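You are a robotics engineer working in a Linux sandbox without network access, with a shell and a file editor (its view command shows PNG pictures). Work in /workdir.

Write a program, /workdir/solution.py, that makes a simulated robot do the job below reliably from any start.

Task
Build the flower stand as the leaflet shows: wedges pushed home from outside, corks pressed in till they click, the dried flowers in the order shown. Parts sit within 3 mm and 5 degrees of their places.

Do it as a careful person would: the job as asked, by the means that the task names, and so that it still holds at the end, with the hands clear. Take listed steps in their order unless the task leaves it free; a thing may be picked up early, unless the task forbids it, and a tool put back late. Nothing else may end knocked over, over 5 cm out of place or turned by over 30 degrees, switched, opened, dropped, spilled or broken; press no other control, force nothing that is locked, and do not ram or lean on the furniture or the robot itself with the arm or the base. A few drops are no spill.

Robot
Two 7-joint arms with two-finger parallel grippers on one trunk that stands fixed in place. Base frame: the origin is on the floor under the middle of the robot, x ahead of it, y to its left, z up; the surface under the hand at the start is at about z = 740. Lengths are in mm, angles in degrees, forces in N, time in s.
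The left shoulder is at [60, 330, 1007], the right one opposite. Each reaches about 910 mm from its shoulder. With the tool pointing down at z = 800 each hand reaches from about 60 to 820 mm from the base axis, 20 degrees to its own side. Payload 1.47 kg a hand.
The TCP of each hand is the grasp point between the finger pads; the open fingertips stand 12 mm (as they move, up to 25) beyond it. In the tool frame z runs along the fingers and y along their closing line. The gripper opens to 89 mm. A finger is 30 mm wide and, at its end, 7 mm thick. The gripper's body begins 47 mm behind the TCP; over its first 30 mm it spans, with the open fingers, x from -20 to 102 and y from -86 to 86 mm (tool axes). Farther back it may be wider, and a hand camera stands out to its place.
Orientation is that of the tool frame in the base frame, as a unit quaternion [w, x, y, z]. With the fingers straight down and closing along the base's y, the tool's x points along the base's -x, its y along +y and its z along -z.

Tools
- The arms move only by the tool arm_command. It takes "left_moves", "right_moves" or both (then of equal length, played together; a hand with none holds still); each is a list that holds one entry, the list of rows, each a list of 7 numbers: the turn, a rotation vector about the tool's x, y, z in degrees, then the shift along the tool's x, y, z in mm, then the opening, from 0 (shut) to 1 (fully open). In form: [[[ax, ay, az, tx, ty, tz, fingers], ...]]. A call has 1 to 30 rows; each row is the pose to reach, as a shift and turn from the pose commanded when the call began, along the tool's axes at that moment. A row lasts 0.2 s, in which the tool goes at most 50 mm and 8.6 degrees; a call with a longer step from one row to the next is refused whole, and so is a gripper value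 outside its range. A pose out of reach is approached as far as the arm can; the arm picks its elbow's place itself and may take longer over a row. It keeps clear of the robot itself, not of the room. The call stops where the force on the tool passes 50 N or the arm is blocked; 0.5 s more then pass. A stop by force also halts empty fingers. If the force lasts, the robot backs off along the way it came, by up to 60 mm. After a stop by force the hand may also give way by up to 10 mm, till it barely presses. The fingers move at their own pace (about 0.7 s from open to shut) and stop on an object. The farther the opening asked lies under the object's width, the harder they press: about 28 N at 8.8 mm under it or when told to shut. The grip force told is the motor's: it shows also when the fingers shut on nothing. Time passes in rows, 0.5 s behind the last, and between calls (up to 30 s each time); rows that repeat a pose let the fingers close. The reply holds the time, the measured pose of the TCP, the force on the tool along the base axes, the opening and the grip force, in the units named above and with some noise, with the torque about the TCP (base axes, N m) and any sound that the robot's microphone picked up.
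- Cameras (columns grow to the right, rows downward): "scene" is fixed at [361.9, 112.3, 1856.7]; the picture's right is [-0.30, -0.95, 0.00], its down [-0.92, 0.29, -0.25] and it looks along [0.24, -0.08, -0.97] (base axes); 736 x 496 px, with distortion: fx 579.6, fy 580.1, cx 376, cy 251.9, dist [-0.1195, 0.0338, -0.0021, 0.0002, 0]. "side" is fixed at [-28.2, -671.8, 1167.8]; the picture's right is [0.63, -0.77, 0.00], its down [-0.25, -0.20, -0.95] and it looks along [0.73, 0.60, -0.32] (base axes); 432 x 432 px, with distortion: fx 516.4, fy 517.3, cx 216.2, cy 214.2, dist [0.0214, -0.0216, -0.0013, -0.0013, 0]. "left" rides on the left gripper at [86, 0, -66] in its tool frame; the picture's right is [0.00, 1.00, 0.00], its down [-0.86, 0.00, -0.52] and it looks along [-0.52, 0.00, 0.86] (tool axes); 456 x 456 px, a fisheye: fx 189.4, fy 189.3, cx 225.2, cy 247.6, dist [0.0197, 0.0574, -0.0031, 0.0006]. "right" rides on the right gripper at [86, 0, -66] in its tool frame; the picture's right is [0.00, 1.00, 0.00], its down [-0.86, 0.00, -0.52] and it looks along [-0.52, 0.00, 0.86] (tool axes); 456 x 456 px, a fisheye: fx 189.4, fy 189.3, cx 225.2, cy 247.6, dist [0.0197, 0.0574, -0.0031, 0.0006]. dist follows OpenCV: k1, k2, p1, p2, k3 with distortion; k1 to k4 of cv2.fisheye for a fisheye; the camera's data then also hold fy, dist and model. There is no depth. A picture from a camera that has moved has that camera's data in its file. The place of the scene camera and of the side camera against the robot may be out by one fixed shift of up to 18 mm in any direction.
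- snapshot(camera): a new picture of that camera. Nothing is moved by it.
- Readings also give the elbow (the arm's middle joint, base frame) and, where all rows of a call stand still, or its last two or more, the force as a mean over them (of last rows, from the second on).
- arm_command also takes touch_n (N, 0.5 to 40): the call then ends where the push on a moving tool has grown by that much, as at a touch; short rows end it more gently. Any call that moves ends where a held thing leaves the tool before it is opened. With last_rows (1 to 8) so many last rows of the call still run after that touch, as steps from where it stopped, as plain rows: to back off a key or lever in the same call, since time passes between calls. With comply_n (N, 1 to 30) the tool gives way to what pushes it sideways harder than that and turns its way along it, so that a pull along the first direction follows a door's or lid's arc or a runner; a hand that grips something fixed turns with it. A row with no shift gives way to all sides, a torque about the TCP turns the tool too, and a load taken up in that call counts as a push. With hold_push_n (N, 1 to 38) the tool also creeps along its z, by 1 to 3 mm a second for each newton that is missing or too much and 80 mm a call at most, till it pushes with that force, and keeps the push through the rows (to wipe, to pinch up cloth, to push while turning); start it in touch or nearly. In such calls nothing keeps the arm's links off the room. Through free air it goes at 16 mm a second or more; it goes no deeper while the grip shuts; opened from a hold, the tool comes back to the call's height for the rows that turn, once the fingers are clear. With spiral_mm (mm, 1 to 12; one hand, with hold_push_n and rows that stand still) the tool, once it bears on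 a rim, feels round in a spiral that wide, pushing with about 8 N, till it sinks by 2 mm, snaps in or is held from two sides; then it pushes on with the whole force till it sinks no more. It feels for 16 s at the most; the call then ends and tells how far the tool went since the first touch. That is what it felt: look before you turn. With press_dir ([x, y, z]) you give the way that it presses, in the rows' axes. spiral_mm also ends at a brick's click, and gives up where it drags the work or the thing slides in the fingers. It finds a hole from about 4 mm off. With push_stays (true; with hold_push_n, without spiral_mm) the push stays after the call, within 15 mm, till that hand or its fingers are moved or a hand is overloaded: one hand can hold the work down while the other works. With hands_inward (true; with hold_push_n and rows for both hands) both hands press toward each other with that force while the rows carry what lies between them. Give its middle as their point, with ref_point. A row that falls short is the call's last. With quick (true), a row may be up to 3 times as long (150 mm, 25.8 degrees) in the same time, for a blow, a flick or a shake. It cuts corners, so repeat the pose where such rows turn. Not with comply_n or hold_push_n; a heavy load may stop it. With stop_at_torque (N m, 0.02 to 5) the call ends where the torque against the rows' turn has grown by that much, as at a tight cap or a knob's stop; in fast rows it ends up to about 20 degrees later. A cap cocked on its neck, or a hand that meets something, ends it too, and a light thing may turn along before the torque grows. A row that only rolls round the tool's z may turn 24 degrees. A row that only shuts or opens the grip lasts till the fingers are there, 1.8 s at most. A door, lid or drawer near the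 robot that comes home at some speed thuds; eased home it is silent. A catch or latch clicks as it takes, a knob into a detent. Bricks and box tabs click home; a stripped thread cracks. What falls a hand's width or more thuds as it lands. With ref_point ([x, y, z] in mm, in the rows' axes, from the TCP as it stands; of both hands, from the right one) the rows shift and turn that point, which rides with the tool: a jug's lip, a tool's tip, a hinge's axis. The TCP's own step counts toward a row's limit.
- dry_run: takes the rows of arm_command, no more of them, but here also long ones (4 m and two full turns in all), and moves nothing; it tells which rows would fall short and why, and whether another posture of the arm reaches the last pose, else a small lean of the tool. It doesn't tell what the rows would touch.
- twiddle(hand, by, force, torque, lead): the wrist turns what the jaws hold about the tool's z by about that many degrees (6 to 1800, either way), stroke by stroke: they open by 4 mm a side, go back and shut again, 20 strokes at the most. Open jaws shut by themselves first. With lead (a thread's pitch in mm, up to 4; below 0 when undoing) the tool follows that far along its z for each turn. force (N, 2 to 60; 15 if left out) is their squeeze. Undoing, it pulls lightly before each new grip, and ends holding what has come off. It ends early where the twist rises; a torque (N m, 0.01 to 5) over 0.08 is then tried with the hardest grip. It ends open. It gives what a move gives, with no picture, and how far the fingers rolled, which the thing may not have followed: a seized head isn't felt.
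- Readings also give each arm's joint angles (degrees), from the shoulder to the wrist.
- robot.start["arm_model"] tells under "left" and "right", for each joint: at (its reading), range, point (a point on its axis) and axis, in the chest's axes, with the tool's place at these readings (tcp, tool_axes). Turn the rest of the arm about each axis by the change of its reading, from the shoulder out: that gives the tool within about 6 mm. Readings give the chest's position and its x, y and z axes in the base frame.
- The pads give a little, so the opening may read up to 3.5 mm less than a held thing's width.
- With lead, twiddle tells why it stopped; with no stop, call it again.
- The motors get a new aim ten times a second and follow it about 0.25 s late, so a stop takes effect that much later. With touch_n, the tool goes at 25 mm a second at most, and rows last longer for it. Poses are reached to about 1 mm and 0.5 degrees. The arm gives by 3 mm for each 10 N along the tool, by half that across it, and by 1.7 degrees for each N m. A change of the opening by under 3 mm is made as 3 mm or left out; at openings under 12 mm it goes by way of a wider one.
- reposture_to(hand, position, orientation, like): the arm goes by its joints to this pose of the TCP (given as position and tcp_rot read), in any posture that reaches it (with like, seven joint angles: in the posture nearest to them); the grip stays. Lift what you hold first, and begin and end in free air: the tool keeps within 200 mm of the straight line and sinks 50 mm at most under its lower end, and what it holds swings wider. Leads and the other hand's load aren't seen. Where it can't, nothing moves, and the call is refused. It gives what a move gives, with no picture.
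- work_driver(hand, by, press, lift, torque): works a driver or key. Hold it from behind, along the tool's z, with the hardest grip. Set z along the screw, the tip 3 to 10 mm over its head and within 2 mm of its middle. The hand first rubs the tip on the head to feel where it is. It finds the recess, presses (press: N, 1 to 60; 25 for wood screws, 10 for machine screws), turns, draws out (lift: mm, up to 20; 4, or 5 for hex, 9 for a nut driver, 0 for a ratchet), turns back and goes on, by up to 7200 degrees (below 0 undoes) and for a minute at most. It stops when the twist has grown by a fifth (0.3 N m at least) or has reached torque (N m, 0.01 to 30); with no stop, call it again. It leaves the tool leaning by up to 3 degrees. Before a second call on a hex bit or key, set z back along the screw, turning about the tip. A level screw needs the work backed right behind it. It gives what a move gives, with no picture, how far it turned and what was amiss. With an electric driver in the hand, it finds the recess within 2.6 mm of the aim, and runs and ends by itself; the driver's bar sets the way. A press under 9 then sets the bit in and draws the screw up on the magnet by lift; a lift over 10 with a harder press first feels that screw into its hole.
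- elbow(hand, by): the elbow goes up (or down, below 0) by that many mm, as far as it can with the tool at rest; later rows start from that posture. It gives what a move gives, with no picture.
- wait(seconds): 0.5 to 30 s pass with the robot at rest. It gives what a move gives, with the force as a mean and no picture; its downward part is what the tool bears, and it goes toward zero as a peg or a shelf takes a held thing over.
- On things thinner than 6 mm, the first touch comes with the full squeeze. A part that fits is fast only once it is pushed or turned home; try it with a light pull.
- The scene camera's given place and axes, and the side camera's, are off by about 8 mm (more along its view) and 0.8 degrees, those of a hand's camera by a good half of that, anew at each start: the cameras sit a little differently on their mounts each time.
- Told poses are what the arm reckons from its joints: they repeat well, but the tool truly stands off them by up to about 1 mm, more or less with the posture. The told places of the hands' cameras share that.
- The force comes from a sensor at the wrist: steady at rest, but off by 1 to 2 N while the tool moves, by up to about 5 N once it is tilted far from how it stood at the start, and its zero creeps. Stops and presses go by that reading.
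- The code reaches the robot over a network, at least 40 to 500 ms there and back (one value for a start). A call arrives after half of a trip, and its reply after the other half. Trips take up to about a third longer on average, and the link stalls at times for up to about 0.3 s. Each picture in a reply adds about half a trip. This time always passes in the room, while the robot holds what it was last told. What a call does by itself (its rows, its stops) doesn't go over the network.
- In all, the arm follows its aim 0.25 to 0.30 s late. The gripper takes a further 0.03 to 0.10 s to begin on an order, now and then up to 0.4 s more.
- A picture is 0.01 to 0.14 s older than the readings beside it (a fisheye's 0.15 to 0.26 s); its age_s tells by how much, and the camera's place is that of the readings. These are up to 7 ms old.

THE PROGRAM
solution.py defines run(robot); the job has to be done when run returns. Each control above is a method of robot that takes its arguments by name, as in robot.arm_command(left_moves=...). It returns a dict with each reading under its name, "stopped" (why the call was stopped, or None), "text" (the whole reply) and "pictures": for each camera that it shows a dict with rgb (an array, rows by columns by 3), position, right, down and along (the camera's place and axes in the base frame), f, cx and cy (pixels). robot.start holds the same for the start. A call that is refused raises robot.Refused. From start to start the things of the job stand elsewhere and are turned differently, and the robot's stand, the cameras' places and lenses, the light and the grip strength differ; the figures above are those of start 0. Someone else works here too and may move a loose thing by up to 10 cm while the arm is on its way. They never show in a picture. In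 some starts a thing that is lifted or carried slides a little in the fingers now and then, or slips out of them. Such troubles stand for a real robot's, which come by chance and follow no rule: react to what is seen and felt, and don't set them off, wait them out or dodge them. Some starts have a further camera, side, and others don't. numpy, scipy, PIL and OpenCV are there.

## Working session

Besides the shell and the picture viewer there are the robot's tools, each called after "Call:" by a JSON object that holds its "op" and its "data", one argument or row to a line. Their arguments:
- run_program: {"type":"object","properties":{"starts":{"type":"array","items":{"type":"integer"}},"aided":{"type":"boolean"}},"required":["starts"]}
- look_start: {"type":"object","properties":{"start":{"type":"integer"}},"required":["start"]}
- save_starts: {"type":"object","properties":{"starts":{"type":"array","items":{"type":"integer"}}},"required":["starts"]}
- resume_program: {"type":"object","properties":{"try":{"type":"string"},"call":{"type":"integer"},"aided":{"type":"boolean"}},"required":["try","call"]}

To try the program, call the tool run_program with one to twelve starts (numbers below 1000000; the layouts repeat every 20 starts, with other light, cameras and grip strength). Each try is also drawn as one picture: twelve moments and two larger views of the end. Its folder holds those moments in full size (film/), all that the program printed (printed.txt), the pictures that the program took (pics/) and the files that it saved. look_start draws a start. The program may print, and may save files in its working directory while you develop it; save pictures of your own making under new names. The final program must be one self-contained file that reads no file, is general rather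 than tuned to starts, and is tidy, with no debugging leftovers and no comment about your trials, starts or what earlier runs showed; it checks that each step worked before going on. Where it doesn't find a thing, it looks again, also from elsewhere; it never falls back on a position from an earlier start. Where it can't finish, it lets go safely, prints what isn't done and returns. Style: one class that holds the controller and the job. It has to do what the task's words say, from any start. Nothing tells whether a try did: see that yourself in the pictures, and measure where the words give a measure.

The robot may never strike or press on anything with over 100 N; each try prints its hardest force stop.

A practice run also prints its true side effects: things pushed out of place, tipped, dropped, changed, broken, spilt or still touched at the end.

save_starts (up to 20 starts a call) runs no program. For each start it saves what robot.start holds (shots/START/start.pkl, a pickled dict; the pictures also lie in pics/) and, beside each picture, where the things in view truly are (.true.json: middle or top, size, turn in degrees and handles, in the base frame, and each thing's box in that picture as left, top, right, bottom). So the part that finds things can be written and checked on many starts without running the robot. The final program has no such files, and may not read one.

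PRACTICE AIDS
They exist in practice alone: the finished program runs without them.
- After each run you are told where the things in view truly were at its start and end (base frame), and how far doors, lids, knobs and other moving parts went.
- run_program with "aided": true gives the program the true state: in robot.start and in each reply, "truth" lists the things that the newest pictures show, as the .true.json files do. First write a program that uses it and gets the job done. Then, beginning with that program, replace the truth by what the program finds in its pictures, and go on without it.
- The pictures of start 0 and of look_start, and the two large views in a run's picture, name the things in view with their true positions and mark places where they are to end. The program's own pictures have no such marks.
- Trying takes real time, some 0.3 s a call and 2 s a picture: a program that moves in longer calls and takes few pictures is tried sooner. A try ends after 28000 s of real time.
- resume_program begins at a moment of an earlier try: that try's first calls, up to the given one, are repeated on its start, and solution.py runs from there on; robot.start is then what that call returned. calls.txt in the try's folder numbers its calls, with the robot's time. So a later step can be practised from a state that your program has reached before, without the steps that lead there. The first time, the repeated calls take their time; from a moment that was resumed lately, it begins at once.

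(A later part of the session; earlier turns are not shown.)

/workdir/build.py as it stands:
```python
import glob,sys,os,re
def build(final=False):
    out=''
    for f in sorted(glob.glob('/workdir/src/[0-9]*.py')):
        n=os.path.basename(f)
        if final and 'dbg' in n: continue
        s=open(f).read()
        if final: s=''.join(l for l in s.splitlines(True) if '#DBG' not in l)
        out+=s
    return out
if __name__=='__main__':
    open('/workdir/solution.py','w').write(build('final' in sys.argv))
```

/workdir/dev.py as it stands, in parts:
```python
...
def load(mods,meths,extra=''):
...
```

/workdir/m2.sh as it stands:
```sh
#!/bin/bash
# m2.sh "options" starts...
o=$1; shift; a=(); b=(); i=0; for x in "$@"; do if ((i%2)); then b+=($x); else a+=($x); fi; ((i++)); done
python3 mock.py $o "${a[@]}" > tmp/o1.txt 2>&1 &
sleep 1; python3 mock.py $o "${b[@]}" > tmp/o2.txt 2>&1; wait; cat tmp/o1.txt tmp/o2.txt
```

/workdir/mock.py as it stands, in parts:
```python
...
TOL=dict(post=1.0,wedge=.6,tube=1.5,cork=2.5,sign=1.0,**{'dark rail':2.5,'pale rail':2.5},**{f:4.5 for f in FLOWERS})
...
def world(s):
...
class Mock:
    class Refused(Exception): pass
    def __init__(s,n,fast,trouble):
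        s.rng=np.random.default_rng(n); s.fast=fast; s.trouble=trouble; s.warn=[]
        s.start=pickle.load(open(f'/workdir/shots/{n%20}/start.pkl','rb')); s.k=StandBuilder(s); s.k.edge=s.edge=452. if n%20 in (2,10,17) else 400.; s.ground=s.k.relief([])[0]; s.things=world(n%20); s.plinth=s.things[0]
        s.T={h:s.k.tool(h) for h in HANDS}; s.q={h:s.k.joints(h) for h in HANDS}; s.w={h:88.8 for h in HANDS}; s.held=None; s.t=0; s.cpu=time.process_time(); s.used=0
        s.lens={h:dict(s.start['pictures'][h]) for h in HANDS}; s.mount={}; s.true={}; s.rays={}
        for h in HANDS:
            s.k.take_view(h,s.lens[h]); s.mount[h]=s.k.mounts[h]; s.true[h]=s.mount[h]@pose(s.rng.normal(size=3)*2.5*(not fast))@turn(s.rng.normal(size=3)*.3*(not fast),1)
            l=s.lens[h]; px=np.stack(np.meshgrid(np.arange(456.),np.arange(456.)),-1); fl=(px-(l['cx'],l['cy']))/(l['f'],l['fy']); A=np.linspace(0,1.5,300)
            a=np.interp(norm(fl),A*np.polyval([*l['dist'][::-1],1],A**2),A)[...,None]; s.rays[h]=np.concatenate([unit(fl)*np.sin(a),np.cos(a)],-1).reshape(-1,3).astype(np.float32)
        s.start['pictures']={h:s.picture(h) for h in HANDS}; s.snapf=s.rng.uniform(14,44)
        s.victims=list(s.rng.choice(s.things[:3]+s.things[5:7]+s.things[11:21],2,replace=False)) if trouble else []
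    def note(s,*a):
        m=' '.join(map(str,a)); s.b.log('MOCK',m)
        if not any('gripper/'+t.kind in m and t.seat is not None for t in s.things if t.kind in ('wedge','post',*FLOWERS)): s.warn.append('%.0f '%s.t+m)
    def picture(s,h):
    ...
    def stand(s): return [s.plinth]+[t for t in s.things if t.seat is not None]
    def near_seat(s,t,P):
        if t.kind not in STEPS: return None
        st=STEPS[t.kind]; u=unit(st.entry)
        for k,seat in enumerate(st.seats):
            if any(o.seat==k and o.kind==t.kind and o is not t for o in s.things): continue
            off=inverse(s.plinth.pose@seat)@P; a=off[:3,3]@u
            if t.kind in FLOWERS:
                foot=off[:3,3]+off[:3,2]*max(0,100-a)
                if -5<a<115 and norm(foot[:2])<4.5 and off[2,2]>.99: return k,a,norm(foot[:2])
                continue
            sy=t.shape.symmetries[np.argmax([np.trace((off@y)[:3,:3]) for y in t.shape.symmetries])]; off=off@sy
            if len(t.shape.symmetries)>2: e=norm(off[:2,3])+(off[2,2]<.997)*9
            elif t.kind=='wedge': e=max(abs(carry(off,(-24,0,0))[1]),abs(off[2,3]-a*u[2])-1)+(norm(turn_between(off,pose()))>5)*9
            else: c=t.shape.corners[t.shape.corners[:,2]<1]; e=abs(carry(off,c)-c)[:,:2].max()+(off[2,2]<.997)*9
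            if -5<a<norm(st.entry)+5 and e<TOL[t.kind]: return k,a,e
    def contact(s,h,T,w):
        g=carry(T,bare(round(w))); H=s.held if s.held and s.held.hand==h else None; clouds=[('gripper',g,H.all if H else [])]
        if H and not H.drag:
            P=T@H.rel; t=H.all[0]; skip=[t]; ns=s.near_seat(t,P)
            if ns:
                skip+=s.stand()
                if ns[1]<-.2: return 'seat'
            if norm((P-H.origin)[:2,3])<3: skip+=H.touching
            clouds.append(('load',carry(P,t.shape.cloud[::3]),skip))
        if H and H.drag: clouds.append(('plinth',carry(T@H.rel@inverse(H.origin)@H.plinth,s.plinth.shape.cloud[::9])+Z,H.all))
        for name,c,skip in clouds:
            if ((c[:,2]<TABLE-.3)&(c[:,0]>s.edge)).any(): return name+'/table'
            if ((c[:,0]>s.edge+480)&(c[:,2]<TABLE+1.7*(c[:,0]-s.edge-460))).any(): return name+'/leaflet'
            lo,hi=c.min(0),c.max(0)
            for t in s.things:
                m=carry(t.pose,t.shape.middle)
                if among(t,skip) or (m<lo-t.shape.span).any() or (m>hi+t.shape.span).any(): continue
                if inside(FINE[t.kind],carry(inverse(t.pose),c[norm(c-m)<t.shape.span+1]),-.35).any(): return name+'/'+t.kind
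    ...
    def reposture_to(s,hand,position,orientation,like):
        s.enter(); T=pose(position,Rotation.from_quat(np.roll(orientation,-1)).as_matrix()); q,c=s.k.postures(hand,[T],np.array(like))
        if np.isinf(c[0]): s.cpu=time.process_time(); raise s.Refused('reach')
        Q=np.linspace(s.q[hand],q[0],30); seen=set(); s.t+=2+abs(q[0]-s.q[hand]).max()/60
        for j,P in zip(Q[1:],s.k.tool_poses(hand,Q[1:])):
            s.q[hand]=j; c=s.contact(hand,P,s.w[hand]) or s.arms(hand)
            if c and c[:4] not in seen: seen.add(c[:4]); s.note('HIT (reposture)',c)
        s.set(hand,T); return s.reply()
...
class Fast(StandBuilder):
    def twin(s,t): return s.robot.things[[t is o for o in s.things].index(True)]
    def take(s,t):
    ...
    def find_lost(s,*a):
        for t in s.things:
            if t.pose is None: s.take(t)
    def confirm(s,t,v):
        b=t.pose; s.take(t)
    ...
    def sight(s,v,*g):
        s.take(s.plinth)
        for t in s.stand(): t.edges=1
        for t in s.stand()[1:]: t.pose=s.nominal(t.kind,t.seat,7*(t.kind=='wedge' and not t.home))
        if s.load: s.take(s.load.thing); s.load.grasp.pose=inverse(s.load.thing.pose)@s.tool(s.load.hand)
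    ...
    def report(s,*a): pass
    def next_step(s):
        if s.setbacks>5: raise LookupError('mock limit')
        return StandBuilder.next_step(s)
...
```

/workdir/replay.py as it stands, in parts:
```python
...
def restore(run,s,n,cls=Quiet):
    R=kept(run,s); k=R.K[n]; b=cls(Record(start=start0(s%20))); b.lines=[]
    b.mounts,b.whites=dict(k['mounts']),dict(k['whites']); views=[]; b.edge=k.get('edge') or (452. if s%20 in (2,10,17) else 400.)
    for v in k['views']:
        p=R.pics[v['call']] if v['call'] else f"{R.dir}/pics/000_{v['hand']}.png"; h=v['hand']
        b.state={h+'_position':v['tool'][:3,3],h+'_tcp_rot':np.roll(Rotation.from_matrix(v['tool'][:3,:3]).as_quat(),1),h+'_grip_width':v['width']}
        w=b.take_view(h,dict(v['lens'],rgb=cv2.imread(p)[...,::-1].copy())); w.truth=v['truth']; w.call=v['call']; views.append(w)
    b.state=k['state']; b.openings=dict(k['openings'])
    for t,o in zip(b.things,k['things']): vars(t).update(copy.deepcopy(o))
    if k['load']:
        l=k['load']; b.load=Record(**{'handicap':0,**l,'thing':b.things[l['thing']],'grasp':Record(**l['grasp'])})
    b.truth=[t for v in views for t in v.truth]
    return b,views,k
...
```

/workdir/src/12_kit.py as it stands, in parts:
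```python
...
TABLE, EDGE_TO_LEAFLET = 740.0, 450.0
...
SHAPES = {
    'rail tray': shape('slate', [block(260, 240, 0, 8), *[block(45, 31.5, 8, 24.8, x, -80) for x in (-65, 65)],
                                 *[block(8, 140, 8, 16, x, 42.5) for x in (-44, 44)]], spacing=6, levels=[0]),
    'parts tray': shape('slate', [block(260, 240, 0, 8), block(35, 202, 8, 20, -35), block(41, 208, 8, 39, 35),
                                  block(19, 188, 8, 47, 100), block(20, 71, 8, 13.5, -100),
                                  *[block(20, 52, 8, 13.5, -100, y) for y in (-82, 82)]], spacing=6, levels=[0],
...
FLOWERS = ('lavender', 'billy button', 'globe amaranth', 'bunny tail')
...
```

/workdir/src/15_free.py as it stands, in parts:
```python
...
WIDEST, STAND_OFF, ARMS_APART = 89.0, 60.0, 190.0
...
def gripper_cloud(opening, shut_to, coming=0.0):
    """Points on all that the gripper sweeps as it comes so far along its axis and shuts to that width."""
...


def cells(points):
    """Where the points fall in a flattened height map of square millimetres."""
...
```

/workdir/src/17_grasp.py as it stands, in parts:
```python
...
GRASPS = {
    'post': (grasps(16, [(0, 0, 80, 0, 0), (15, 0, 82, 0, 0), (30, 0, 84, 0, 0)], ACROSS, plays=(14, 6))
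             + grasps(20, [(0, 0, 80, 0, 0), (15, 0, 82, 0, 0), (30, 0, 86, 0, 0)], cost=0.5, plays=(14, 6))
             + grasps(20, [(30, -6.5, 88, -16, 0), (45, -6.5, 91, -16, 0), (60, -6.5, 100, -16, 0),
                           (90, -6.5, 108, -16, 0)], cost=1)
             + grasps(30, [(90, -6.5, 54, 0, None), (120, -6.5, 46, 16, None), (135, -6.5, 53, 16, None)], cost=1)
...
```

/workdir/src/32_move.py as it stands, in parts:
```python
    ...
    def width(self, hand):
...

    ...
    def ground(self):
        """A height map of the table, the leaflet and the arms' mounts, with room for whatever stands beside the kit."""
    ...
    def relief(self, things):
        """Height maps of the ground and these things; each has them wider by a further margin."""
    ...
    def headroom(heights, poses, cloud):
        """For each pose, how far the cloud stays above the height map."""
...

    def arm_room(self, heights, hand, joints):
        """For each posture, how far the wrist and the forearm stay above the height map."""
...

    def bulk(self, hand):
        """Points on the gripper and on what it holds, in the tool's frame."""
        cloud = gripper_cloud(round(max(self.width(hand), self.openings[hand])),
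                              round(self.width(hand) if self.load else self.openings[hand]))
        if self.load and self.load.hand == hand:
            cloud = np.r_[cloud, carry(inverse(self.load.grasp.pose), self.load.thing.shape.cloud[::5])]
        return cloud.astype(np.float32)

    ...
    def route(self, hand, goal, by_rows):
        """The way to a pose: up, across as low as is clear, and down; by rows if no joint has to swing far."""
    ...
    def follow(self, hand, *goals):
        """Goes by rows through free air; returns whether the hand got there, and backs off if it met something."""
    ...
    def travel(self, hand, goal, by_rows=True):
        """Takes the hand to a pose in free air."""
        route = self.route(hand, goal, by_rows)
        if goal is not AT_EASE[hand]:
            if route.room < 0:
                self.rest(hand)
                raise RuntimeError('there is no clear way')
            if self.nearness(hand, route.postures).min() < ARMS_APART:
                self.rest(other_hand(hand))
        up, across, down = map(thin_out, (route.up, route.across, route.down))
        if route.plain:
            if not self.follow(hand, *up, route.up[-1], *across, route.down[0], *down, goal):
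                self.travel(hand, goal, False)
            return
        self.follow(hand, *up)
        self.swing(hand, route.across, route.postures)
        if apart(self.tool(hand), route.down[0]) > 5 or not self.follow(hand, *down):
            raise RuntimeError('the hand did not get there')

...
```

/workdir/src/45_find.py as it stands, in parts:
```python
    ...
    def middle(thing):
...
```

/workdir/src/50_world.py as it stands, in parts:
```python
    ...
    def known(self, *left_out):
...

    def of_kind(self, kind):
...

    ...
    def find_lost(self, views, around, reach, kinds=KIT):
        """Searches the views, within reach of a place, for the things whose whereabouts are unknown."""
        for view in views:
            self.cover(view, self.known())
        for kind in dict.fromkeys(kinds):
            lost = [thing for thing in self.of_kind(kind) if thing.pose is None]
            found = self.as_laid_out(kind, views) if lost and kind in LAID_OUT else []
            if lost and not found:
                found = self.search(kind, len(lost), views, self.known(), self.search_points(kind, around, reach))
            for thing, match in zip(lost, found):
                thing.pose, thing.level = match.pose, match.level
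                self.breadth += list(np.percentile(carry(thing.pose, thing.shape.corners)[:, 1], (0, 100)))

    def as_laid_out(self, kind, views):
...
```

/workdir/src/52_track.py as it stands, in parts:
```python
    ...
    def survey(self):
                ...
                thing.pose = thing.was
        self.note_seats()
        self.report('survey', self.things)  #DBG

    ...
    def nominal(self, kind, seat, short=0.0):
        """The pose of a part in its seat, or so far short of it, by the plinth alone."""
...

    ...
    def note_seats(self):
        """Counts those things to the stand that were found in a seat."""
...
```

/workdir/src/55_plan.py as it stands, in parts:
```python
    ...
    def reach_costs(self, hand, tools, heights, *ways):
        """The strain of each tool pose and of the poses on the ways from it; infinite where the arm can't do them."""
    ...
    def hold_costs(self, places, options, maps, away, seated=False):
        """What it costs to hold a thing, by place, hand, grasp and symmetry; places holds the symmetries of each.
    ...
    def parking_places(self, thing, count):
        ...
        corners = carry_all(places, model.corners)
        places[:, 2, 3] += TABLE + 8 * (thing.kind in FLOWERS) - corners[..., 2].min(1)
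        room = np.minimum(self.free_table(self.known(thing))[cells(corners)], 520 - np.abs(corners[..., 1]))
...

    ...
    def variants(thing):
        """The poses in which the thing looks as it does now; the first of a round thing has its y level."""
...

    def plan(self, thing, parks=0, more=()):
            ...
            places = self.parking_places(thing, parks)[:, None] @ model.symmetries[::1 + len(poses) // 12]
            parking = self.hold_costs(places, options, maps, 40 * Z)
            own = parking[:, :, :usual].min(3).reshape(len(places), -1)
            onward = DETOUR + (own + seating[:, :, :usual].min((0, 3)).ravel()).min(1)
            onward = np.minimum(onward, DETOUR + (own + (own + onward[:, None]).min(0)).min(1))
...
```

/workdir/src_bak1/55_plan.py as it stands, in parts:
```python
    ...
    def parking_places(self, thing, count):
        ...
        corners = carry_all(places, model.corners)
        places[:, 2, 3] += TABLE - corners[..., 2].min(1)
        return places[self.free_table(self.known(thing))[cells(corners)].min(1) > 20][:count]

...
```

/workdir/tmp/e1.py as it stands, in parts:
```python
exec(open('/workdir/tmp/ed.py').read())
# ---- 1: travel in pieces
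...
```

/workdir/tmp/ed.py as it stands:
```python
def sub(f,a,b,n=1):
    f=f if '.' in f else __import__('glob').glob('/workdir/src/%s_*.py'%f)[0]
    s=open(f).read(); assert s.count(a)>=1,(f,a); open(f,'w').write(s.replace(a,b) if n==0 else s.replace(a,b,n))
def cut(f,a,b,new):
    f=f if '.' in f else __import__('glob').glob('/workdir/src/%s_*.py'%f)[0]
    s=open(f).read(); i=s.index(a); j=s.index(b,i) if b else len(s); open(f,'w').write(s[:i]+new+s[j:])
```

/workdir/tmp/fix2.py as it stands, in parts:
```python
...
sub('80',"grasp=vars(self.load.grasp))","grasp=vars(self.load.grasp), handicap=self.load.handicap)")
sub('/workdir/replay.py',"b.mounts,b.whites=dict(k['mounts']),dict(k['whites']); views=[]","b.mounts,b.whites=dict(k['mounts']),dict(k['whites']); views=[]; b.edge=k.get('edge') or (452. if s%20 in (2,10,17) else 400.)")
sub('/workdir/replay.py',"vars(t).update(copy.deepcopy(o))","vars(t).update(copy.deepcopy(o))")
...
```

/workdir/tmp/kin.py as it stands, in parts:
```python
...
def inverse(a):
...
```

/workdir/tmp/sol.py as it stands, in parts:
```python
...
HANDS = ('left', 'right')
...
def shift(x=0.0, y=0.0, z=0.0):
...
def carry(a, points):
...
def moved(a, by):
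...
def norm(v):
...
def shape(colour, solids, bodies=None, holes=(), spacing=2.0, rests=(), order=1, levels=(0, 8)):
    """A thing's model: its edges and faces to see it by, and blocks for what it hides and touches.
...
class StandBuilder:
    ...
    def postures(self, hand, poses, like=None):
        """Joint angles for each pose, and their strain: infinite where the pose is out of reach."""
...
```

```bash
cd /workdir; cat > tmp/e2.py <<'EOF'
exec(open('/workdir/tmp/ed.py').read())
sub('mock.py',"s.ground=s.k.relief([])[0]; s.things=world(n%20);","s.things=world(n%20); s.k.breadth=[y for t in s.things for y in carry(t.pose,t.shape.corners)[:,1]]; s.ground=s.k.relief([])[0];")
sub('mock.py',"        for t in s.stand()[1:]: t.pose=s.nominal(t.kind,t.seat,7*(t.kind=='wedge' and not t.home))","        for t in s.stand()[1:]: t.pose=s.twin(t).pose if t.kind=='wedge' else s.nominal(t.kind,t.seat)")
sub('mock.py',"        if s.setbacks>5: raise LookupError('mock limit')","        if s.setbacks>5: s.setbacks=np.inf; raise RuntimeError('mock limit')")
sub('mock.py',"            if t.pose is None: s.take(t)\n","            if t.pose is None: s.take(t); s.breadth+=list(np.percentile(carry(t.pose,t.shape.corners)[:,1],(0,100)))\n")
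sub('mock.py',"        if np.isinf(c[0]): s.cpu=time.process_time(); raise s.Refused('reach')","        if np.isinf(c[0]) or s.rng.random()<.05: s.cpu=time.process_time(); raise s.Refused('reach')")
sub('mock.py',"            if ((c[:,0]>s.edge+480)","            if name!='plinth' and (c[:,2]<s.ground.ravel()[cells(c)]-1).any(): return name+'/ground'\n            if ((c[:,0]>s.edge+480)")
sub('replay.py',"b.mounts,b.whites=dict(k['mounts']),dict(k['whites']);","b.mounts,b.whites=dict(k['mounts']),dict(k['whites']); b.breadth=list(k.get('breadth') or [y for t in k['things'] if t['pose'] is not None for y in carry(t['pose'],SHAPES[t['kind']].corners)[:,1]]);")
EOF
python3 tmp/e2.py; timeout 570 ./m2.sh fast $(seq 0 19)
```

```text
The flower stand is built.
== 0: sim 876s cpu 33 real 43 calls 377 missing [] parks 1
    
    
The flower stand is built.
== 2: sim 715s cpu 25 real 33 calls 334 missing [] parks 0
    90 fell short left [ 602. -130.  911.] [40. 66.  1. 26. -1. 88. 55.]
    
The flower stand is built.
== 4: sim 772s cpu 27 real 35 calls 351 missing [] parks 1
    
    
Not done: globe amaranth, bunny tail, sign (mock limit).
== 6: sim 976s cpu 46 real 56 calls 410 missing ['globe amaranth', 'bunny tail', 'sign'] parks 4
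    
    878.5 no way was found to move the globe amaranth | 900.0 no way was found to move the globe amaranth | 919.5 no way was found to move the globe amaranth | 935.4 no way was found to move the globe amaranth | 953.7 no way was found to move the globe amaranth | 968.9 no way was found to move the globe amaranth | 968.9 mock limit
The flower stand is built.
== 8: sim 872s cpu 30 real 39 calls 391 missing [] parks 2
    
    
The flower stand is built.
== 10: sim 816s cpu 27 real 36 calls 367 missing [] parks 1
    
    
The flower stand is built.
== 12: sim 1400s cpu 75 real 90 calls 546 missing [] parks 8
    709 fell short right [ 733. -546.  912.] [-14.  66. -16.  25.  14.  90.  -4.]
    
The flower stand is built.
== 14: sim 825s cpu 26 real 35 calls 373 missing [] parks 0
    
    
The flower stand is built.
== 16: sim 1030s cpu 43 real 53 calls 444 missing [] parks 4
    
    
The flower stand is built.
== 18: sim 941s cpu 33 real 43 calls 407 missing [] parks 2
    
    
The flower stand is built.
== 1: sim 937s cpu 31 real 42 calls 405 missing [] parks 2
    260 HIT load/table [435.  -2. 771.]
    
The flower stand is built.
== 3: sim 934s cpu 29 real 39 calls 410 missing [] parks 2
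    335 HIT load/table [415. -71. 773.] | 529 fell short right [ 647. -203.  931.] [ 23.  58. -18.  39.   3. 106. -29.]
    
The flower stand is built.
== 5: sim 1214s cpu 67 real 80 calls 492 missing [] parks 6
    811 HIT (reposture) gripper/pale rail
    
Not done: cork, lavender, billy button, globe amaranth, bunny tail, sign (mock limit).
== 7: sim 1052s cpu 71 real 82 calls 424 missing ['lavender', 'billy button', 'globe amaranth', 'bunny tail', 'cork', 'sign'] parks 4
    1008 HIT gripper/ground [ 714. -307.  789.]
    865.7 the fingers missed the cork | 898.4 the fingers missed the cork | 935.7 the fingers missed the cork | 972.5 the fingers missed the cork | 1009.3 the fingers missed the cork | 1046.8 the fingers missed the cork | 1046.8 mock limit
The flower stand is built.
== 9: sim 1188s cpu 58 real 71 calls 494 missing [] parks 6
    451 OPEN HIT gripper/table | 452 HIT gripper/table [ 503. -442.  767.]
    
Not done: wedge, tube, cork, lavender, billy button, globe amaranth, bunny tail, sign (mock limit).
== 11: sim 1015s cpu 32 real 43 calls 420 missing ['post', 'lavender', 'billy button', 'globe amaranth', 'bunny tail', 'tube', 'tube', 'tube', 'tube', 'cork', 'cork', 'cork', 'cork', 'wedge', 'sign'] parks 6
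    315 HIT load/post [633. -25. 862.] | 315 dropped wedge 91 | 327 HIT load/plinth [621. -12. 869.] | 455 dropped wedge 91 | 586 dropped wedge 90 | 719 dropped wedge 90 | 848 dropped wedge 90 | 1003 dropped wedge 90
    327.9 the wedge is not home | 456.2 the wedge is not home | 586.9 the wedge is not home | 720.1 the wedge is not home | 849.3 the wedge is not home | 1004.0 the wedge is not home | 1004.0 mock limit
The flower stand is built.
== 13: sim 1048s cpu 58 real 70 calls 434 missing [] parks 4
    528 HIT load/table [ 471. -112.  769.]
    
The flower stand is built.
== 15: sim 1067s cpu 49 real 60 calls 456 missing [] parks 5
    407 HIT load/table [408. -12. 766.]
    
The flower stand is built.
== 17: sim 890s cpu 32 real 42 calls 407 missing [] parks 1
    
    
The flower stand is built.
== 19: sim 812s cpu 28 real 37 calls 369 missing [] parks 1
    
    
```

```bash
cd /workdir; grep -E "PLAN|way out|SETBACK|MOCK|REFUSED" tmp/mock6/log.txt | tail -32 | cut -c1-170; echo; grep -E "PLAN|way out|SETBACK|MOCK|REFUSED" tmp/mock7/log.txt | tail -22 | cut -c1-170; echo;  grep -E "PLAN|way out|SETBACK|MOCK|REFUSED|wedge out|pinch" tmp/mock11/log.txt | head -24 | cut -c1-170
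```

```text
 824.5 MOCK OPEN HIT gripper/lavender
 825.6 MOCK HIT gripper/lavender [498. 102. 883.]
 825.6 MOCK OPEN HIT gripper/lavender
 826.7 MOCK HIT gripper/lavender [498. 102. 883.]
 826.7 MOCK OPEN HIT gripper/lavender
 827.8 MOCK HIT gripper/lavender [498. 102. 883.]
 830.1 PLAN billy button left seat 0 cost 6.3 grasp 3  [ 700. -186.  879.] 
 872.9 MOCK OPEN HIT gripper/billy button
 874.0 MOCK HIT gripper/billy button [518.  32. 890.]
 874.0 MOCK OPEN HIT gripper/billy button
 875.1 MOCK HIT gripper/billy button [518.  32. 890.]
 875.1 MOCK OPEN HIT gripper/billy button
 876.2 MOCK HIT gripper/billy button [518.  32. 889.]
 878.5 way out globe amaranth 6 [inf inf] []
 878.5 PLAN globe amaranth left seat 0 cost inf grasp 0  [684.  44. 750.] 
 878.5 SETBACK no way was found to move the globe amaranth
 900.0 way out globe amaranth 6 [inf inf] []
 900.0 PLAN globe amaranth left seat 0 cost inf grasp 0  [684.  44. 750.] 
 900.0 SETBACK no way was found to move the globe amaranth
 919.5 way out globe amaranth 6 [inf inf] []
 919.5 PLAN globe amaranth left seat 0 cost inf grasp 0  [684.  44. 750.] 
 919.5 SETBACK no way was found to move the globe amaranth
 935.4 way out globe amaranth 6 [inf inf] []
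 935.4 PLAN globe amaranth left seat 0 cost inf grasp 0  [684.  44. 750.] 
 935.4 SETBACK no way was found to move the globe amaranth
 953.7 way out globe amaranth 6 [inf inf] []
 953.7 PLAN globe amaranth left seat 0 cost inf grasp 0  [684.  44. 750.] 
 953.7 SETBACK no way was found to move the globe amaranth
 968.9 way out globe amaranth 6 [inf inf] []
 968.9 PLAN globe amaranth left seat 0 cost inf grasp 0  [684.  44. 750.] 
 968.9 SETBACK no way was found to move the globe amaranth
 968.9 SETBACK mock limit

 763.5 way out cork 441 [2.8] []
 763.5 way out cork 505 [7.5] []
 763.5 PLAN cork right seat None cost 23.8 grasp 24 loose [595. -32. 753.] park [ 484. -324.  752.]
 813.5 PLAN cork right seat 2 cost 3.4 grasp 16  [ 484. -325.  753.] 
 852.9 PLAN cork right seat 0 cost 6.1 grasp 14  [ 712. -284.  753.] 
 865.7 SETBACK the fingers missed the cork
 883.6 PLAN cork right seat 0 cost 8.8 grasp 14  [ 712. -284.  753.] 
 898.4 SETBACK the fingers missed the cork
 915.7 way out cork 497 [1.5] []
 915.7 PLAN cork right seat 0 cost 7.3 grasp 14  [ 712. -284.  753.] 
 935.7 SETBACK the fingers missed the cork
 953.0 way out cork 442 [2.8] []
 953.0 PLAN cork right seat 0 cost 7.3 grasp 14  [ 712. -284.  753.] 
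 972.5 SETBACK the fingers missed the cork
 989.8 way out cork 489 [2.5] []
 989.8 PLAN cork right seat 0 cost 8.7 grasp 14  [ 712. -284.  753.] 
1007.0 MOCK HIT gripper/ground [ 714. -307.  789.]
1009.3 SETBACK the fingers missed the cork
1026.8 way out cork 442 [1.7] []
1026.8 PLAN cork right seat 0 cost 7.6 grasp 14  [ 712. -284.  753.] 
1046.8 SETBACK the fingers missed the cork
1046.8 SETBACK mock limit

  39.4 PLAN post left seat 1 cost 1.2 grasp 2  [638. 270. 802.] 
  88.5 PLAN post left seat 0 cost 1.2 grasp 2  [718. 206. 794.] 
 110.2 PLAN dark rail left seat 0 cost 2.6 grasp 16  [590. 455. 761.] 
 134.9 PLAN pale rail left seat 0 cost 0.8 grasp 4  [601. 371. 761.] 
 196.4 PLAN wedge right seat 1 cost 2.6 grasp 2  [ 458. -159.  758.] 
 219.4 wedge out 6.8 rise 0.0 [0. 0.]
 226.0 pinch out 6.8
 232.7 pinched 30
 232.7 PLAN wedge left seat None cost 27.9 grasp 25  [ 455. -317.  750.] park [444. -24. 740.]
 287.4 PLAN wedge left seat 0 cost 3.2 grasp 6  [439. -23. 750.] 
 313.6 wedge out 6.9 rise 0.0 [0. 0.]
 313.6 MOCK HIT load/post [633. -25. 862.]
 313.6 MOCK dropped wedge 91
 321.4 pinch out 17.8
 325.6 MOCK HIT load/plinth [621. -12. 869.]
 327.9 pinched 16.0
 327.9 SETBACK the wedge is not home
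 353.2 pinch out 0.0
 359.5 pinched 30
 359.5 PLAN wedge right seat None cost 25.3 grasp 11  [663.   4. 750.] park [ 440. -132.  740.]
 410.1 PLAN wedge left seat 0 cost 4.4 grasp 6  [ 441. -137.  750.] 
 443.1 wedge out 7.0 rise 0.0 [0. 0.]
 449.7 pinch out 7.1
 453.9 MOCK dropped wedge 91
```

```bash
cd /workdir; grep -B7 -A2 "HIT load/table" tmp/mock1/log.txt | cut -c1-170; echo; grep -B7 -A3 "HIT (rep" tmp/mock5/log.txt | cut -c1-170; echo; grep -B9 -A3 "OPEN HIT" tmp/mock9/log.txt | cut -c1-170
```

```text
 244.2    #105 r repost [ 613.7 -369.7  828.5] lean 18 J [-14  20   8 120  21  28 119] F [0, 0, 0] T None w 89.0  
 244.2    #106 look right
 248.1    #107 r rows13 touch_n=3 [ 628.6 -358.5  771.6] lean 18 J [-13  29   8 118  22  22 118] F [0, 0, 0] T None w 16.0  
 249.2    #108 r rows1 [ 628.8 -358.6  771.5] lean 18 J [-13  29   8 117  22  22 118] F [0, 0, 0] T None w 6.0  
 251.1    #109 r rows5 [ 628.6 -358.6  816.5] lean 18 J [-12  23   7 118  20  27 121] F [0, 0, 0] T None w 6.0  
 256.5    #110 r rows22 [435.1  -2.2 796.3] lean 18 J [ 17  16  22 137   6  12 150] F [0, 0, 0] T None w 6.0  
 258.6    #111 r rows6 touch_n=3 [435.1  -2.1 771.4] lean 18 J [ 19  21  20 137   4   7 150] F [0, 0, 0] T None w 6.0 force changed: load/table 
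 258.6 MOCK HIT load/table [435.  -2. 771.]
 260.9    #112 r rows7 [426.4 -18.7 828.4] lean 18 J [ 12   8  28 140  12  16 145] F [0, 0, 0] T None w 16.0  
 264.3    #113 r repost [ 462.6 -313.6  962.6] lean 7 J [-13 -18  14 138   6  53  72] F [0, 0, 0] T None w 16.0  

 796.7    #314 look right
 798.6    #315 r rows3 [593.3  22.9 927.5] lean 30 J [28 42 -8 66 35 83 66] F [0, 0, 0] T None w 25.0  
 802.3    #316 r rows14 touch_n=5 [593.5  22.5 861.5] lean 30 J [29 46 -8 71 36 76 62] F [0, 0, 0] T None w 25.0  
 802.3 lowered tube left 0.4 [0. 0. 0.]
 804.6    #317 r rows7 [611.6  -1.5 913.8] lean 30 J [26 45 -9 63 35 84 64] F [0, 0, 0] T None w 32.0  
 804.6    #318 look right
 804.6 check tube 1.00/1.00
 804.6 MOCK HIT (reposture) gripper/post
 807.9    #319 r repost [609.1 -34.8 843.7] lean 23 J [ 22  32   1  98  30  44 104] F [0, 0, 0] T None w 32.0  
 807.9 MOCK HIT (reposture) gripper/pale rail
 810.5    #320 r repost [538.8 -84.3 810.9] lean 25 J [ 18  18  10 133  24   5 144] F [0, 0, 0] T None w 32.0  
 810.5    #321 look right
 814.4    #322 r repost [545.3 -85.4 810.9] lean 25 J [ 11  30   8 106  26  53  62] F [0, 0, 0] T None w 32.0  

 431.5    #173 r repost [ 703.4 -372.9  895.9] lean 74 J [-31  72  18  42  49 102  65] F [0, 0, 0] T None w 16.0  
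 432.6    #174 r rows1 [ 703.6 -372.9  870.8] lean 74 J [-31  74  18  40  49 101  64] F [0, 0, 0] T None w 16.0  
 432.6    #175 look right
 436.3    #176 r rows12 touch_n=3 [ 702.1 -315.3  853.9] lean 74 J [-28  67  18  56  51  92  58] F [0, 0, 0] T None w 16.0  
 437.4    #177 r rows1 [ 702.1 -315.4  854.2] lean 74 J [-28  67  18  56  51  92  58] F [0, 0, 0] T None w 3.0  
 439.3    #178 r rows5 [ 701.9 -315.2  899.3] lean 74 J [-29  62  18  58  51  93  61] F [0, 0, 0] T None w 3.0  
 443.9    #179 r rows18 [ 589.9 -384.9  940.2] lean 16 J [-19  15   8 104  16  64  42] F [0, 0, 0] T None w 3.0  
 448.2    #180 r rows17 [ 502.7 -442.1  797.6] lean 13 J [-20  10   5 142 -16  17  32] F [0, 0, 0] T None w 3.0  
 450.3    #181 r rows6 touch_n=3 [ 503.  -442.3  767.6] lean 13 J [-18  15   2 141 -20  12  36] F [0, 0, 0] T None w 3.0  
 450.3 MOCK OPEN HIT gripper/table
 450.3 MOCK HIT gripper/table [ 503. -442.  767.]
 452.6    #182 r rows7 [ 491.7 -435.4  826.3] lean 13 J [-20   3   7 144 -12  22  30] F [0, 0, 0] T None w 16.0  
 455.8    #183 r rows11 [ 456.5 -410.   960.4] lean 0 J [-19 -12   7 131   2  61  27] F [0, 0, 0] T None w 89.0  
--
 995.4    #403 r rows5 [ 507.  -445.   812.1] lean 2 J [-12  14  -3 128   2  41  16] F [0, 0, 0] T None w 3.0  
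 997.6    #404 r rows6 [ 507.1 -445.2  937.2] lean 2 J [-12   2  -3 119   1  61  17] F [0, 0, 0] T None w 3.0  
1000.4    #405 r repost [ 558.8 -273.8  935.7] lean 46 J [ 37  11 -14 118 -50  65 -13] F [0, 0, 0] T None w 3.0  
1003.3    #406 r repost [ 500.    93.1 1028.2] lean 90 J [  86   20  -24  116 -100   70  -42] F [0, 0, 0] T None w 3.0  
1004.8    #407 r rows3 [499.8  93.2 978.3] lean 90 J [  86   26  -24  116 -100   70  -36] F [0, 0, 0] T None w 3.0  
1004.8    #408 look right
1006.7    #409 r rows3 [500.1  93.2 971.3] lean 90 J [  85   27  -24  116 -100   70  -35] F [0, 0, 0] T None w 3.0  
1011.2    #410 r rows18 touch_n=3 [500.   93.1 883. ] lean 90 J [ 84  39 -22 113 -99  70 -26] F [0, 0, 0] T None w 3.0  
1011.2 lowered lavender left 0.2 [0. 0. 0.]
1011.2 MOCK OPEN HIT gripper/lavender
1012.3    #411 r rows1 [500.   93.1 883.2] lean 90 J [ 84  39 -22 113 -99  70 -26] F [0, 0, 0] T None w 12.0  
1012.3 MOCK HIT gripper/lavender [500.  93. 883.]
1012.3 MOCK OPEN HIT gripper/lavender
1013.4    #412 r rows1 [499.9  93.  883.4] lean 90 J [ 84  39 -22 113 -99  70 -26] F [0, 0, 0] T None w 14.5  
1013.4 MOCK HIT gripper/lavender [500.  93. 883.]
1013.4 MOCK OPEN HIT gripper/lavender
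1014.5    #413 r rows1 [499.7  93.1 883.4] lean 90 J [ 84  39 -22 113 -99  70 -26] F [0, 0, 0] T None w 17.0  
1014.5 MOCK HIT gripper/lavender [500.  93. 883.]
1016.8    #414 r rows7 [440.2  99.3 883.1] lean 90 J [ 89  36 -19 117 -94  76 -26] F [0, 0, 0] T None w 19.5  
--
1039.7    #423 l rows1 [ 683.8 -187.2  853.3] lean 74 J [  45   66   12   57 -102   60  119] F [0, 0, 0] T None w 3.0  
1041.6    #424 l rows5 [ 684.  -187.1  898.3] lean 74 J [  44   61   13   60 -101   60  116] F [0, 0, 0] T None w 3.0  
1043.6    #425 l rows5 [ 684.1 -187.1  998.5] lean 74 J [ 43  53  16  60 -96  61 106] F [0, 0, 0] T None w 3.0  
1046.2    #426 l repost [ 538.5   42.  1007. ] lean 75 J [ 67  32 -15  91 -61  93 124] F [0, 0, 0] T None w 3.0  
1047.3    #427 l rows1 [538.2  42.1 981.9] lean 75 J [ 67  34 -14  92 -60  92 127] F [0, 0, 0] T None w 3.0  
1047.3    #428 look left
1049.2    #429 l rows3 [538.6  41.9 974.8] lean 75 J [ 66  34 -14  92 -60  92 128] F [0, 0, 0] T None w 3.0  
1053.7    #430 l rows18 touch_n=3 [538.5  41.9 889. ] lean 75 J [ 65  43 -13  92 -59  87 135] F [0, 0, 0] T None w 3.0  
1053.7 lowered billy button left 0.1 [0. 0. 0.]
1053.7 MOCK OPEN HIT gripper/billy button
1054.8    #431 l rows1 [538.6  41.8 888.7] lean 75 J [ 65  43 -13  92 -59  87 135] F [0, 0, 0] T None w 12.0  
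1054.8 MOCK HIT gripper/billy button [539.  42. 889.]
1054.8 MOCK OPEN HIT gripper/billy button
1055.9    #432 l rows1 [538.6  42.1 888.8] lean 75 J [ 65  43 -13  92 -59  87 135] F [0, 0, 0] T None w 17.5  
1055.9 MOCK HIT gripper/billy button [539.  42. 889.]
1055.9 MOCK OPEN HIT gripper/billy button
1057.0    #433 l rows1 [538.6  42.  888.7] lean 75 J [ 65  43 -13  92 -59  87 135] F [0, 0, 0] T None w 23.0  
1057.0 MOCK HIT gripper/billy button [539.  42. 889.]
1059.3    #434 l rows7 [505.   -5.1 904.3] lean 75 J [ 69  45 -12  86 -56  94 133] F [0, 0, 0] T None w 28.5  
--
1079.0    #444 l rows7 [651.6 108.4 964.3] lean 4 J [ 37  40 -27  63  16  84 163] F [0, 0, 0] T None w 2.9  
1079.0 REFUSED left [651. 108. 964.] [590. 105. 945.] [ 37.  40. -27.  63.  16.  84. 163.] [ 53.  43. -23.  70. -26.  92. 142.] 2
1082.1    #445 l rows11 [590.5 105.6 944.8] lean 47 J [ 58  45 -30  70 -21  91 140] F [0, 0, 0] T None w 2.9  
1084.8    #446 l repost [ 564.8    5.8 1027.1] lean 90 J [ 70  46 -20  77 -68 101 121] F [0, 0, 0] T None w 2.9  
1086.3    #447 l rows3 [564.7   5.7 977.2] lean 90 J [ 69  51 -18  77 -66 100 125] F [0, 0, 0] T None w 2.9  
1086.3    #448 look left
1088.2    #449 l rows3 [564.9   5.5 970.1] lean 90 J [ 69  51 -18  76 -66  99 126] F [0, 0, 0] T None w 2.9  
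1092.8    #450 l rows18 touch_n=3 [565.    5.5 883.4] lean 90 J [ 68  61 -17  73 -63  98 132] F [0, 0, 0] T None w 2.9  
1092.8 lowered globe amaranth left 0.4 [0. 0. 0.]
1092.8 MOCK OPEN HIT gripper/globe amaranth
1093.9    #451 l rows1 [565.    5.3 883.5] lean 90 J [ 68  61 -17  73 -63  98 132] F [0, 0, 0] T None w 12.0  
1093.9 MOCK HIT gripper/globe amaranth [565.   5. 883.]
1093.9 MOCK OPEN HIT gripper/globe amaranth
1095.0    #452 l rows1 [565.    5.3 883.3] lean 90 J [ 68  61 -17  73 -63  98 132] F [0, 0, 0] T None w 16.5  
1095.0 MOCK HIT gripper/globe amaranth [565.   6. 883.]
1095.0 MOCK OPEN HIT gripper/globe amaranth
1096.1    #453 l rows1 [564.8   5.5 883.2] lean 90 J [ 68  61 -17  73 -63  98 132] F [0, 0, 0] T None w 21.0  
1096.1 MOCK HIT gripper/globe amaranth [565.   6. 883.]
1098.4    #454 l rows7 [529.9 -43.5 883.2] lean 90 J [ 71  67 -16  62 -61 104 128] F [0, 0, 0] T None w 25.5  
--
1115.0    #461 l rows5 [658.9 159.1 813.2] lean 3 J [10 37  7 92 -6 48 14] F [0, 0, 0] T None w 3.0  
1117.6    #462 l rows8 [658.9 159.2 988. ] lean 3 J [10 28  8 77 -5 72 13] F [0, 0, 0] T None w 3.0  
1120.5    #463 l repost [624.5 113.3 954.9] lean 44 J [ 42  33  -7  82 -40  79  67] F [0, 0, 0] T None w 3.0  
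1123.4    #464 l repost [ 589.1  -24.1 1053.2] lean 90 J [ 73  39 -23  86 -76  86 121] F [0, 0, 0] T None w 3.0  
1125.1    #465 l rows4 [589.1 -24.1 978.3] lean 90 J [ 72  45 -21  86 -74  85 128] F [0, 0, 0] T None w 3.0  
1125.1    #466 look left
1127.0    #467 l rows3 [589.3 -23.6 971.1] lean 90 J [ 72  46 -21  86 -74  85 129] F [0, 0, 0] T None w 3.0  
1131.5    #468 l rows18 touch_n=3 [589.1 -24.3 883.3] lean 90 J [ 70  56 -20  82 -72  84 135] F [0, 0, 0] T None w 3.0  
1131.5 lowered bunny tail left 0.2 [0. 0. 0.]
1131.5 MOCK OPEN HIT gripper/bunny tail
1132.6    #469 l rows1 [588.9 -24.2 883.3] lean 90 J [ 70  56 -20  82 -72  84 135] F [0, 0, 0] T None w 12.0  
1132.6 MOCK HIT gripper/bunny tail [589. -24. 883.]
1132.6 MOCK OPEN HIT gripper/bunny tail
1133.7    #470 l rows1 [589.  -24.1 883.1] lean 90 J [ 70  56 -20  82 -72  84 135] F [0, 0, 0] T None w 16.2  
1133.7 MOCK HIT gripper/bunny tail [589. -24. 883.]
1134.8    #471 l rows1 [589.  -24.5 883. ] lean 90 J [ 70  56 -20  82 -72  84 135] F [0, 0, 0] T None w 20.3  
```

```bash
cd /workdir; grep -E "PLAN|way out|SETBACK" tmp/mock6/log.txt | head -30 | cut -c1-170; grep -E "PLAN" tmp/mock12/log.txt | cut -c1-150 | grep -A1 park
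```

```text
  37.2 PLAN post left seat 0 cost 1.5 grasp 14  [649. 267. 802.] 
  76.4 PLAN post left seat 1 cost 1.4 grasp 6  [461. 222. 794.] 
 106.9 PLAN dark rail left seat 0 cost 2.0 grasp 4  [658. 405. 761.] 
 136.5 PLAN pale rail left seat 0 cost 0.8 grasp 4  [656. 320. 761.] 
 202.6 PLAN wedge right seat 0 cost 2.6 grasp 4  [ 462. -184.  758.] 
 241.9 way out wedge 2385 [ inf  inf 14.7  9.8  9.9  9.8  9.8  9.8  9.8  9.8  9.8  9.8  9.8] ['lavender', 'globe amaranth', 'bunny tail']
 241.9 way out bunny tail 6 [6.] []
 241.9 PLAN bunny tail left seat None cost 24.3 grasp 2  [ 700. -242.  886.] park [631. 118. 749.]
 308.9 way out wedge 2441 [ inf  inf 12.7 12.8 12.7 12.7 12.7 12.7 12.7 12.7 12.7 12.7] ['lavender', 'globe amaranth']
 308.9 way out globe amaranth 6 [3.3] []
 308.9 PLAN globe amaranth right seat None cost 21.2 grasp 3  [ 700. -354.  880.] park [808.  86. 749.]
 377.0 way out wedge 2428 [ inf 13.4 13.4 13.4 13.4 13.4 13.4 13.4 13.4 13.4 13.4] ['lavender']
 377.0 way out lavender 6 [2.9] []
 377.0 PLAN lavender right seat None cost 21.4 grasp 3  [ 700. -298.  890.] park [ 438. -190.  749.]
 432.5 way out wedge 2368 [10.6 10.6 10.6 10.6 10.6 10.6 10.6 10.6 10.6 10.6] []
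 432.5 PLAN wedge right seat None cost 29.3 grasp 68 loose [ 667. -318.  758.] park [ 430. -255.  740.]
 479.1 PLAN wedge right seat 1 cost 3.9 grasp 2  [ 434. -258.  750.] 
 530.7 PLAN tube right seat 1 cost 1.1 grasp 2  [ 743. -237.  786.] 
 561.1 PLAN tube right seat 2 cost 0.9 grasp 6  [ 518. -403.  786.] 
 590.8 PLAN tube right seat 3 cost 1.1 grasp 6  [ 473. -341.  794.] 
 615.8 PLAN tube right seat 0 cost 1.6 grasp 6  [ 455. -397.  786.] 
 641.1 PLAN cork right seat 0 cost 1.0 grasp 6  [ 565. -242.  760.] 
 683.6 PLAN cork right seat 2 cost 0.9 grasp 6  [ 565. -186.  760.] 
 722.0 PLAN cork right seat 3 cost 1.0 grasp 6  [ 565. -354.  760.] 
 760.4 PLAN cork right seat 1 cost 1.1 grasp 0  [ 565. -298.  760.] 
 797.4 PLAN lavender right seat 0 cost 7.3 grasp 4  [455. -49. 747.] 
 830.1 PLAN billy button left seat 0 cost 6.3 grasp 3  [ 700. -186.  879.] 
 878.5 way out globe amaranth 6 [inf inf] []
 878.5 PLAN globe amaranth left seat 0 cost inf grasp 0  [684.  44. 750.] 
 878.5 SETBACK no way was found to move the globe amaranth
 109.5 PLAN tube right seat None cost 21.7 grasp 21  [ 624. -188.  763.] park [449. -91. 749.]
 211.1 PLAN post right seat 0 cost 9.2 grasp 31  [527.   0. 748.] 
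--
 361.7 PLAN wedge right seat None cost 43.5 grasp 68 loose [ 449. -357.  743.] park [442. 120. 743.]
 409.0 PLAN wedge left seat None cost 22.5 grasp 52  [433. 126. 743.] park [432. 119. 740.]
 467.2 PLAN wedge left seat 1 cost 2.6 grasp 4  [435. 114. 750.] 
 501.5 PLAN wedge right seat None cost 43.5 grasp 68 loose [ 446. -490.  743.] park [ 447. -210.  743.]
 572.9 PLAN wedge right seat None cost 23.0 grasp 34  [ 438. -204.  743.] park [435. 118. 740.]
 644.5 PLAN wedge left seat 0 cost 2.8 grasp 6  [437. 124. 750.] 
--
 782.4 PLAN tube right seat None cost 27.6 grasp 21  [457. -48. 752.] park [ 792. -238.  752.]
 830.7 PLAN tube right seat 3 cost 4.5 grasp 13  [ 768. -199.  752.] 
 863.1 PLAN tube right seat None cost 28.9 grasp 26 loose [ 751. -553.  752.] park [ 675. -142.  752.]
 925.0 PLAN tube left seat 0 cost 7.0 grasp 13  [672. -96. 752.] 
--
1305.5 PLAN sign right seat None cost 19.9 grasp 16  [ 500. -370.  763.] park [ 733. -142.  740.]
1344.4 PLAN sign right seat 0 cost 1.8 grasp 2  [ 733. -142.  755.] 
```

```bash
cd /workdir; cat > tmp/d6.py <<'EOF'
import sys; sys.path.insert(0,'/workdir')
from mock import *
os.chdir('/workdir/tmp/mock6')
m=Mock(6,True,False); m.b=b=Fast(m)
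while True:
    try: b.next_step()
    except RuntimeError as e:
        print(e); break
t=b.of_kind('globe amaranth')[0]
print(t.pose, b.plinth.pose)
for o in b.known(): print(o.kind, b.middle(o).round())
maps=b.relief(b.known(t))
for g in GRASPS[t.kind]:
    tools=b.variants(t)@g.pose
    lean, roll = np.degrees(np.arccos(np.clip(-tools[..., 2, 2], -1, 1))), np.degrees(np.abs(tools[..., 2, 1]))
    k=(lean<93)&(roll<25)
    cloud=gripper_cloud(g.opening,g.width,STAND_OFF)
    print(lean[k].round(),roll[k].round(),b.headroom(maps[0],tools[k],cloud),[b.reach_costs(h,tools[k],maps[-1]) for h in HANDS])
EOF
python3 tmp/d6.py
```

```text
no way was found to move the globe amaranth
[[ -0.27   0.18  -0.94 808.18]
 [  0.65  -0.68  -0.32  85.96]
 [ -0.71  -0.71   0.07 741.5 ]
 [  0.     0.     0.     1.  ]] [[  0.35   0.94   0.   521.22]
 [ -0.94   0.35   0.    20.11]
 [  0.    -0.     1.   740.  ]
 [  0.     0.     0.     1.  ]]
plinth [521.  20. 751.]
pale rail [538.  26. 825.]
dark rail [538.  26. 787.]
rail tray [656. 320. 752.]
parts tray [ 600. -270.  764.]
post [574. -71. 800.]
post [502. 124. 800.]
lavender [515.  88. 907.]
billy button [530.  47. 896.]
globe amaranth [684.  44. 750.]
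bunny tail [659. -17. 750.]
tube [515.  88. 808.]
tube [530.  47. 808.]
tube [561. -35. 808.]
tube [546.   6. 808.]
cork [561. -35. 855.]
cork [530.  47. 854.]
cork [515.  88. 854.]
cork [546.   6. 855.]
wedge [575. -74. 840.]
wedge [501. 127. 840.]
sign [ 500. -270.  763.]
[ 4. 15. 15.] [ 0. 15. 15.] [-3.33 -6.85 -6.85] [array([1.79, 1.38,  inf]), array([inf, inf, inf])]
[ 4. 15. 15.] [ 0. 15. 15.] [-3.33 -6.85 -6.85] [array([1.66, 1.22,  inf]), array([inf, inf, inf])]
[11. 19. 19.] [ 0. 15. 15.] [-0.3  -3.85 -3.85] [array([1.12, 1.24, 1.33]), array([2.61,  inf, 3.14])]
[11. 19. 19.] [ 0. 15. 15.] [-0.3  -3.85 -3.85] [array([1.12, 1.16, 1.31]), array([1.37,  inf, 1.45])]
[ 4. 15. 15.] [ 0. 15. 15.] [ 3.12 -0.61 -0.61] [array([1.99, 1.38,  inf]), array([inf, inf, inf])]
[ 4. 15. 15.] [ 0. 15. 15.] [ 3.12 -0.61 -0.61] [array([1.84, 1.22,  inf]), array([inf, inf, inf])]
```

```bash
cd /workdir; cat >> tmp/d6.py <<'EOF'
for g in GRASPS[t.kind][4:]:
    tool=b.variants(t)[0]@g.pose
    print('tool',tool[:3,3].round(),tool[:3,2].round(2))
    j,s=b.postures('left',[tool]); print(j.round(),s,b.arm_room(maps[-1],'left',j))
    for w in (moved(tool,60*Z),tool@shift(z=-60)):
        j2,s2=b.postures('left',[w],j); print(j2.round(),s2,b.arm_room(maps[-1],'left',j2))
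print(b.hold_costs(b.variants(t)[None],GRASPS[t.kind],maps,60*Z).min(3))
EOF
python3 tmp/d6.py | tail -12
```

```text
[ 4. 15. 15.] [ 0. 15. 15.] [ 3.12 -0.61 -0.61] [array([1.99, 1.38,  inf]), array([inf, inf, inf])]
[ 4. 15. 15.] [ 0. 15. 15.] [ 3.12 -0.61 -0.61] [array([1.84, 1.22,  inf]), array([inf, inf, inf])]
tool [715.  54. 769.] [-0.06 -0.02 -1.  ]
[[  22.   75.    1.   31.    2.   78. -139.]] [0.7] [121.36]
[[  22.   75.    2.   24.    1.   88. -139.]] [inf] [136.24]
[[  21.   77.    2.   24.    0.   90. -139.]] [inf] [120.42]
tool [715.  54. 769.] [-0.06 -0.02 -1.  ]
[[22. 74.  1. 31.  2. 77. 40.]] [0.58] [122.49]
[[22. 75.  2. 24.  1. 88. 41.]] [inf] [138.11]
[[21. 77.  2. 24.  0. 90. 41.]] [inf] [121.82]
[[[inf inf inf inf inf inf]
  [inf inf inf inf inf inf]]]
```

```bash
cd /workdir; cat > tmp/e3.py <<'EOF'
exec(open('/workdir/tmp/ed.py').read())
cut('32',"        cloud = gripper_cloud(round(max(self.width(hand)","        return cloud.astype",'''        loaded = self.load and self.load.hand == hand
        widths = round(self.width(hand)), round(self.width(hand) if loaded else self.openings[hand])
        cloud = gripper_cloud(max(widths), min(widths))
        if loaded:
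            cloud = np.r_[cloud, carry(inverse(self.load.grasp.pose), self.load.thing.shape.cloud[::5])]
''')
sub('32',"        self.follow(hand, *up)\n        self.swing","        self.follow(hand, *up or route.up)\n        self.swing")
sub('50',"                self.breadth += list(np.percentile(carry(thing.pose, thing.shape.corners)[:, 1], (0, 100)))\n","")
sub('52',"        self.note_seats()\n        self.report('survey'","""        self.breadth += [y for thing in self.known() for y in carry(thing.pose, thing.shape.corners)[:, 1]]
        self.note_seats()
        self.report('survey'""")
sub('55',"        places[:, 2, 3] += TABLE + 8 * (thing.kind in FLOWERS) - corners[..., 2].min(1)","        places[:, 2, 3] += TABLE - corners[..., 2].min(1)")
sub('55',"""            parking = self.hold_costs(places, options, maps, 40 * Z)
            own = parking[:, :, :usual].min(3).reshape(len(places), -1)
""","""            parking = self.hold_costs(places, options, maps, 60 * Z)
            own = parking[:, :, :usual].min(3).reshape(len(places), -1)
            if thing.kind in FLOWERS:
                parking = self.hold_costs(shift(z=8) @ places, options, maps, 60 * Z)
""")
sub('mock.py',"s.take(t); s.breadth+=list(np.percentile(carry(t.pose,t.shape.corners)[:,1],(0,100)))\n","s.take(t)\n")
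sub('mock.py',"            if -5<a<norm(st.entry)+5 and e<TOL[t.kind]: return k,a,e","            if -5<a<norm(st.entry)+5 and e<TOL[t.kind]+(t.kind=='wedge' and a<15): return k,a,e")
sub('mock.py',"s.note('MOCK',m)" if 0 else "        if not any('gripper/'+t.kind in m","        if 'load/table' not in m and not any('gripper/'+t.kind in m")
EOF
python3 tmp/e3.py; python3 build.py; timeout 575 ./m2.sh fast $(seq 0 19) | grep -v "^ *$" | grep -v "is built"
```

```text
(no output)
```

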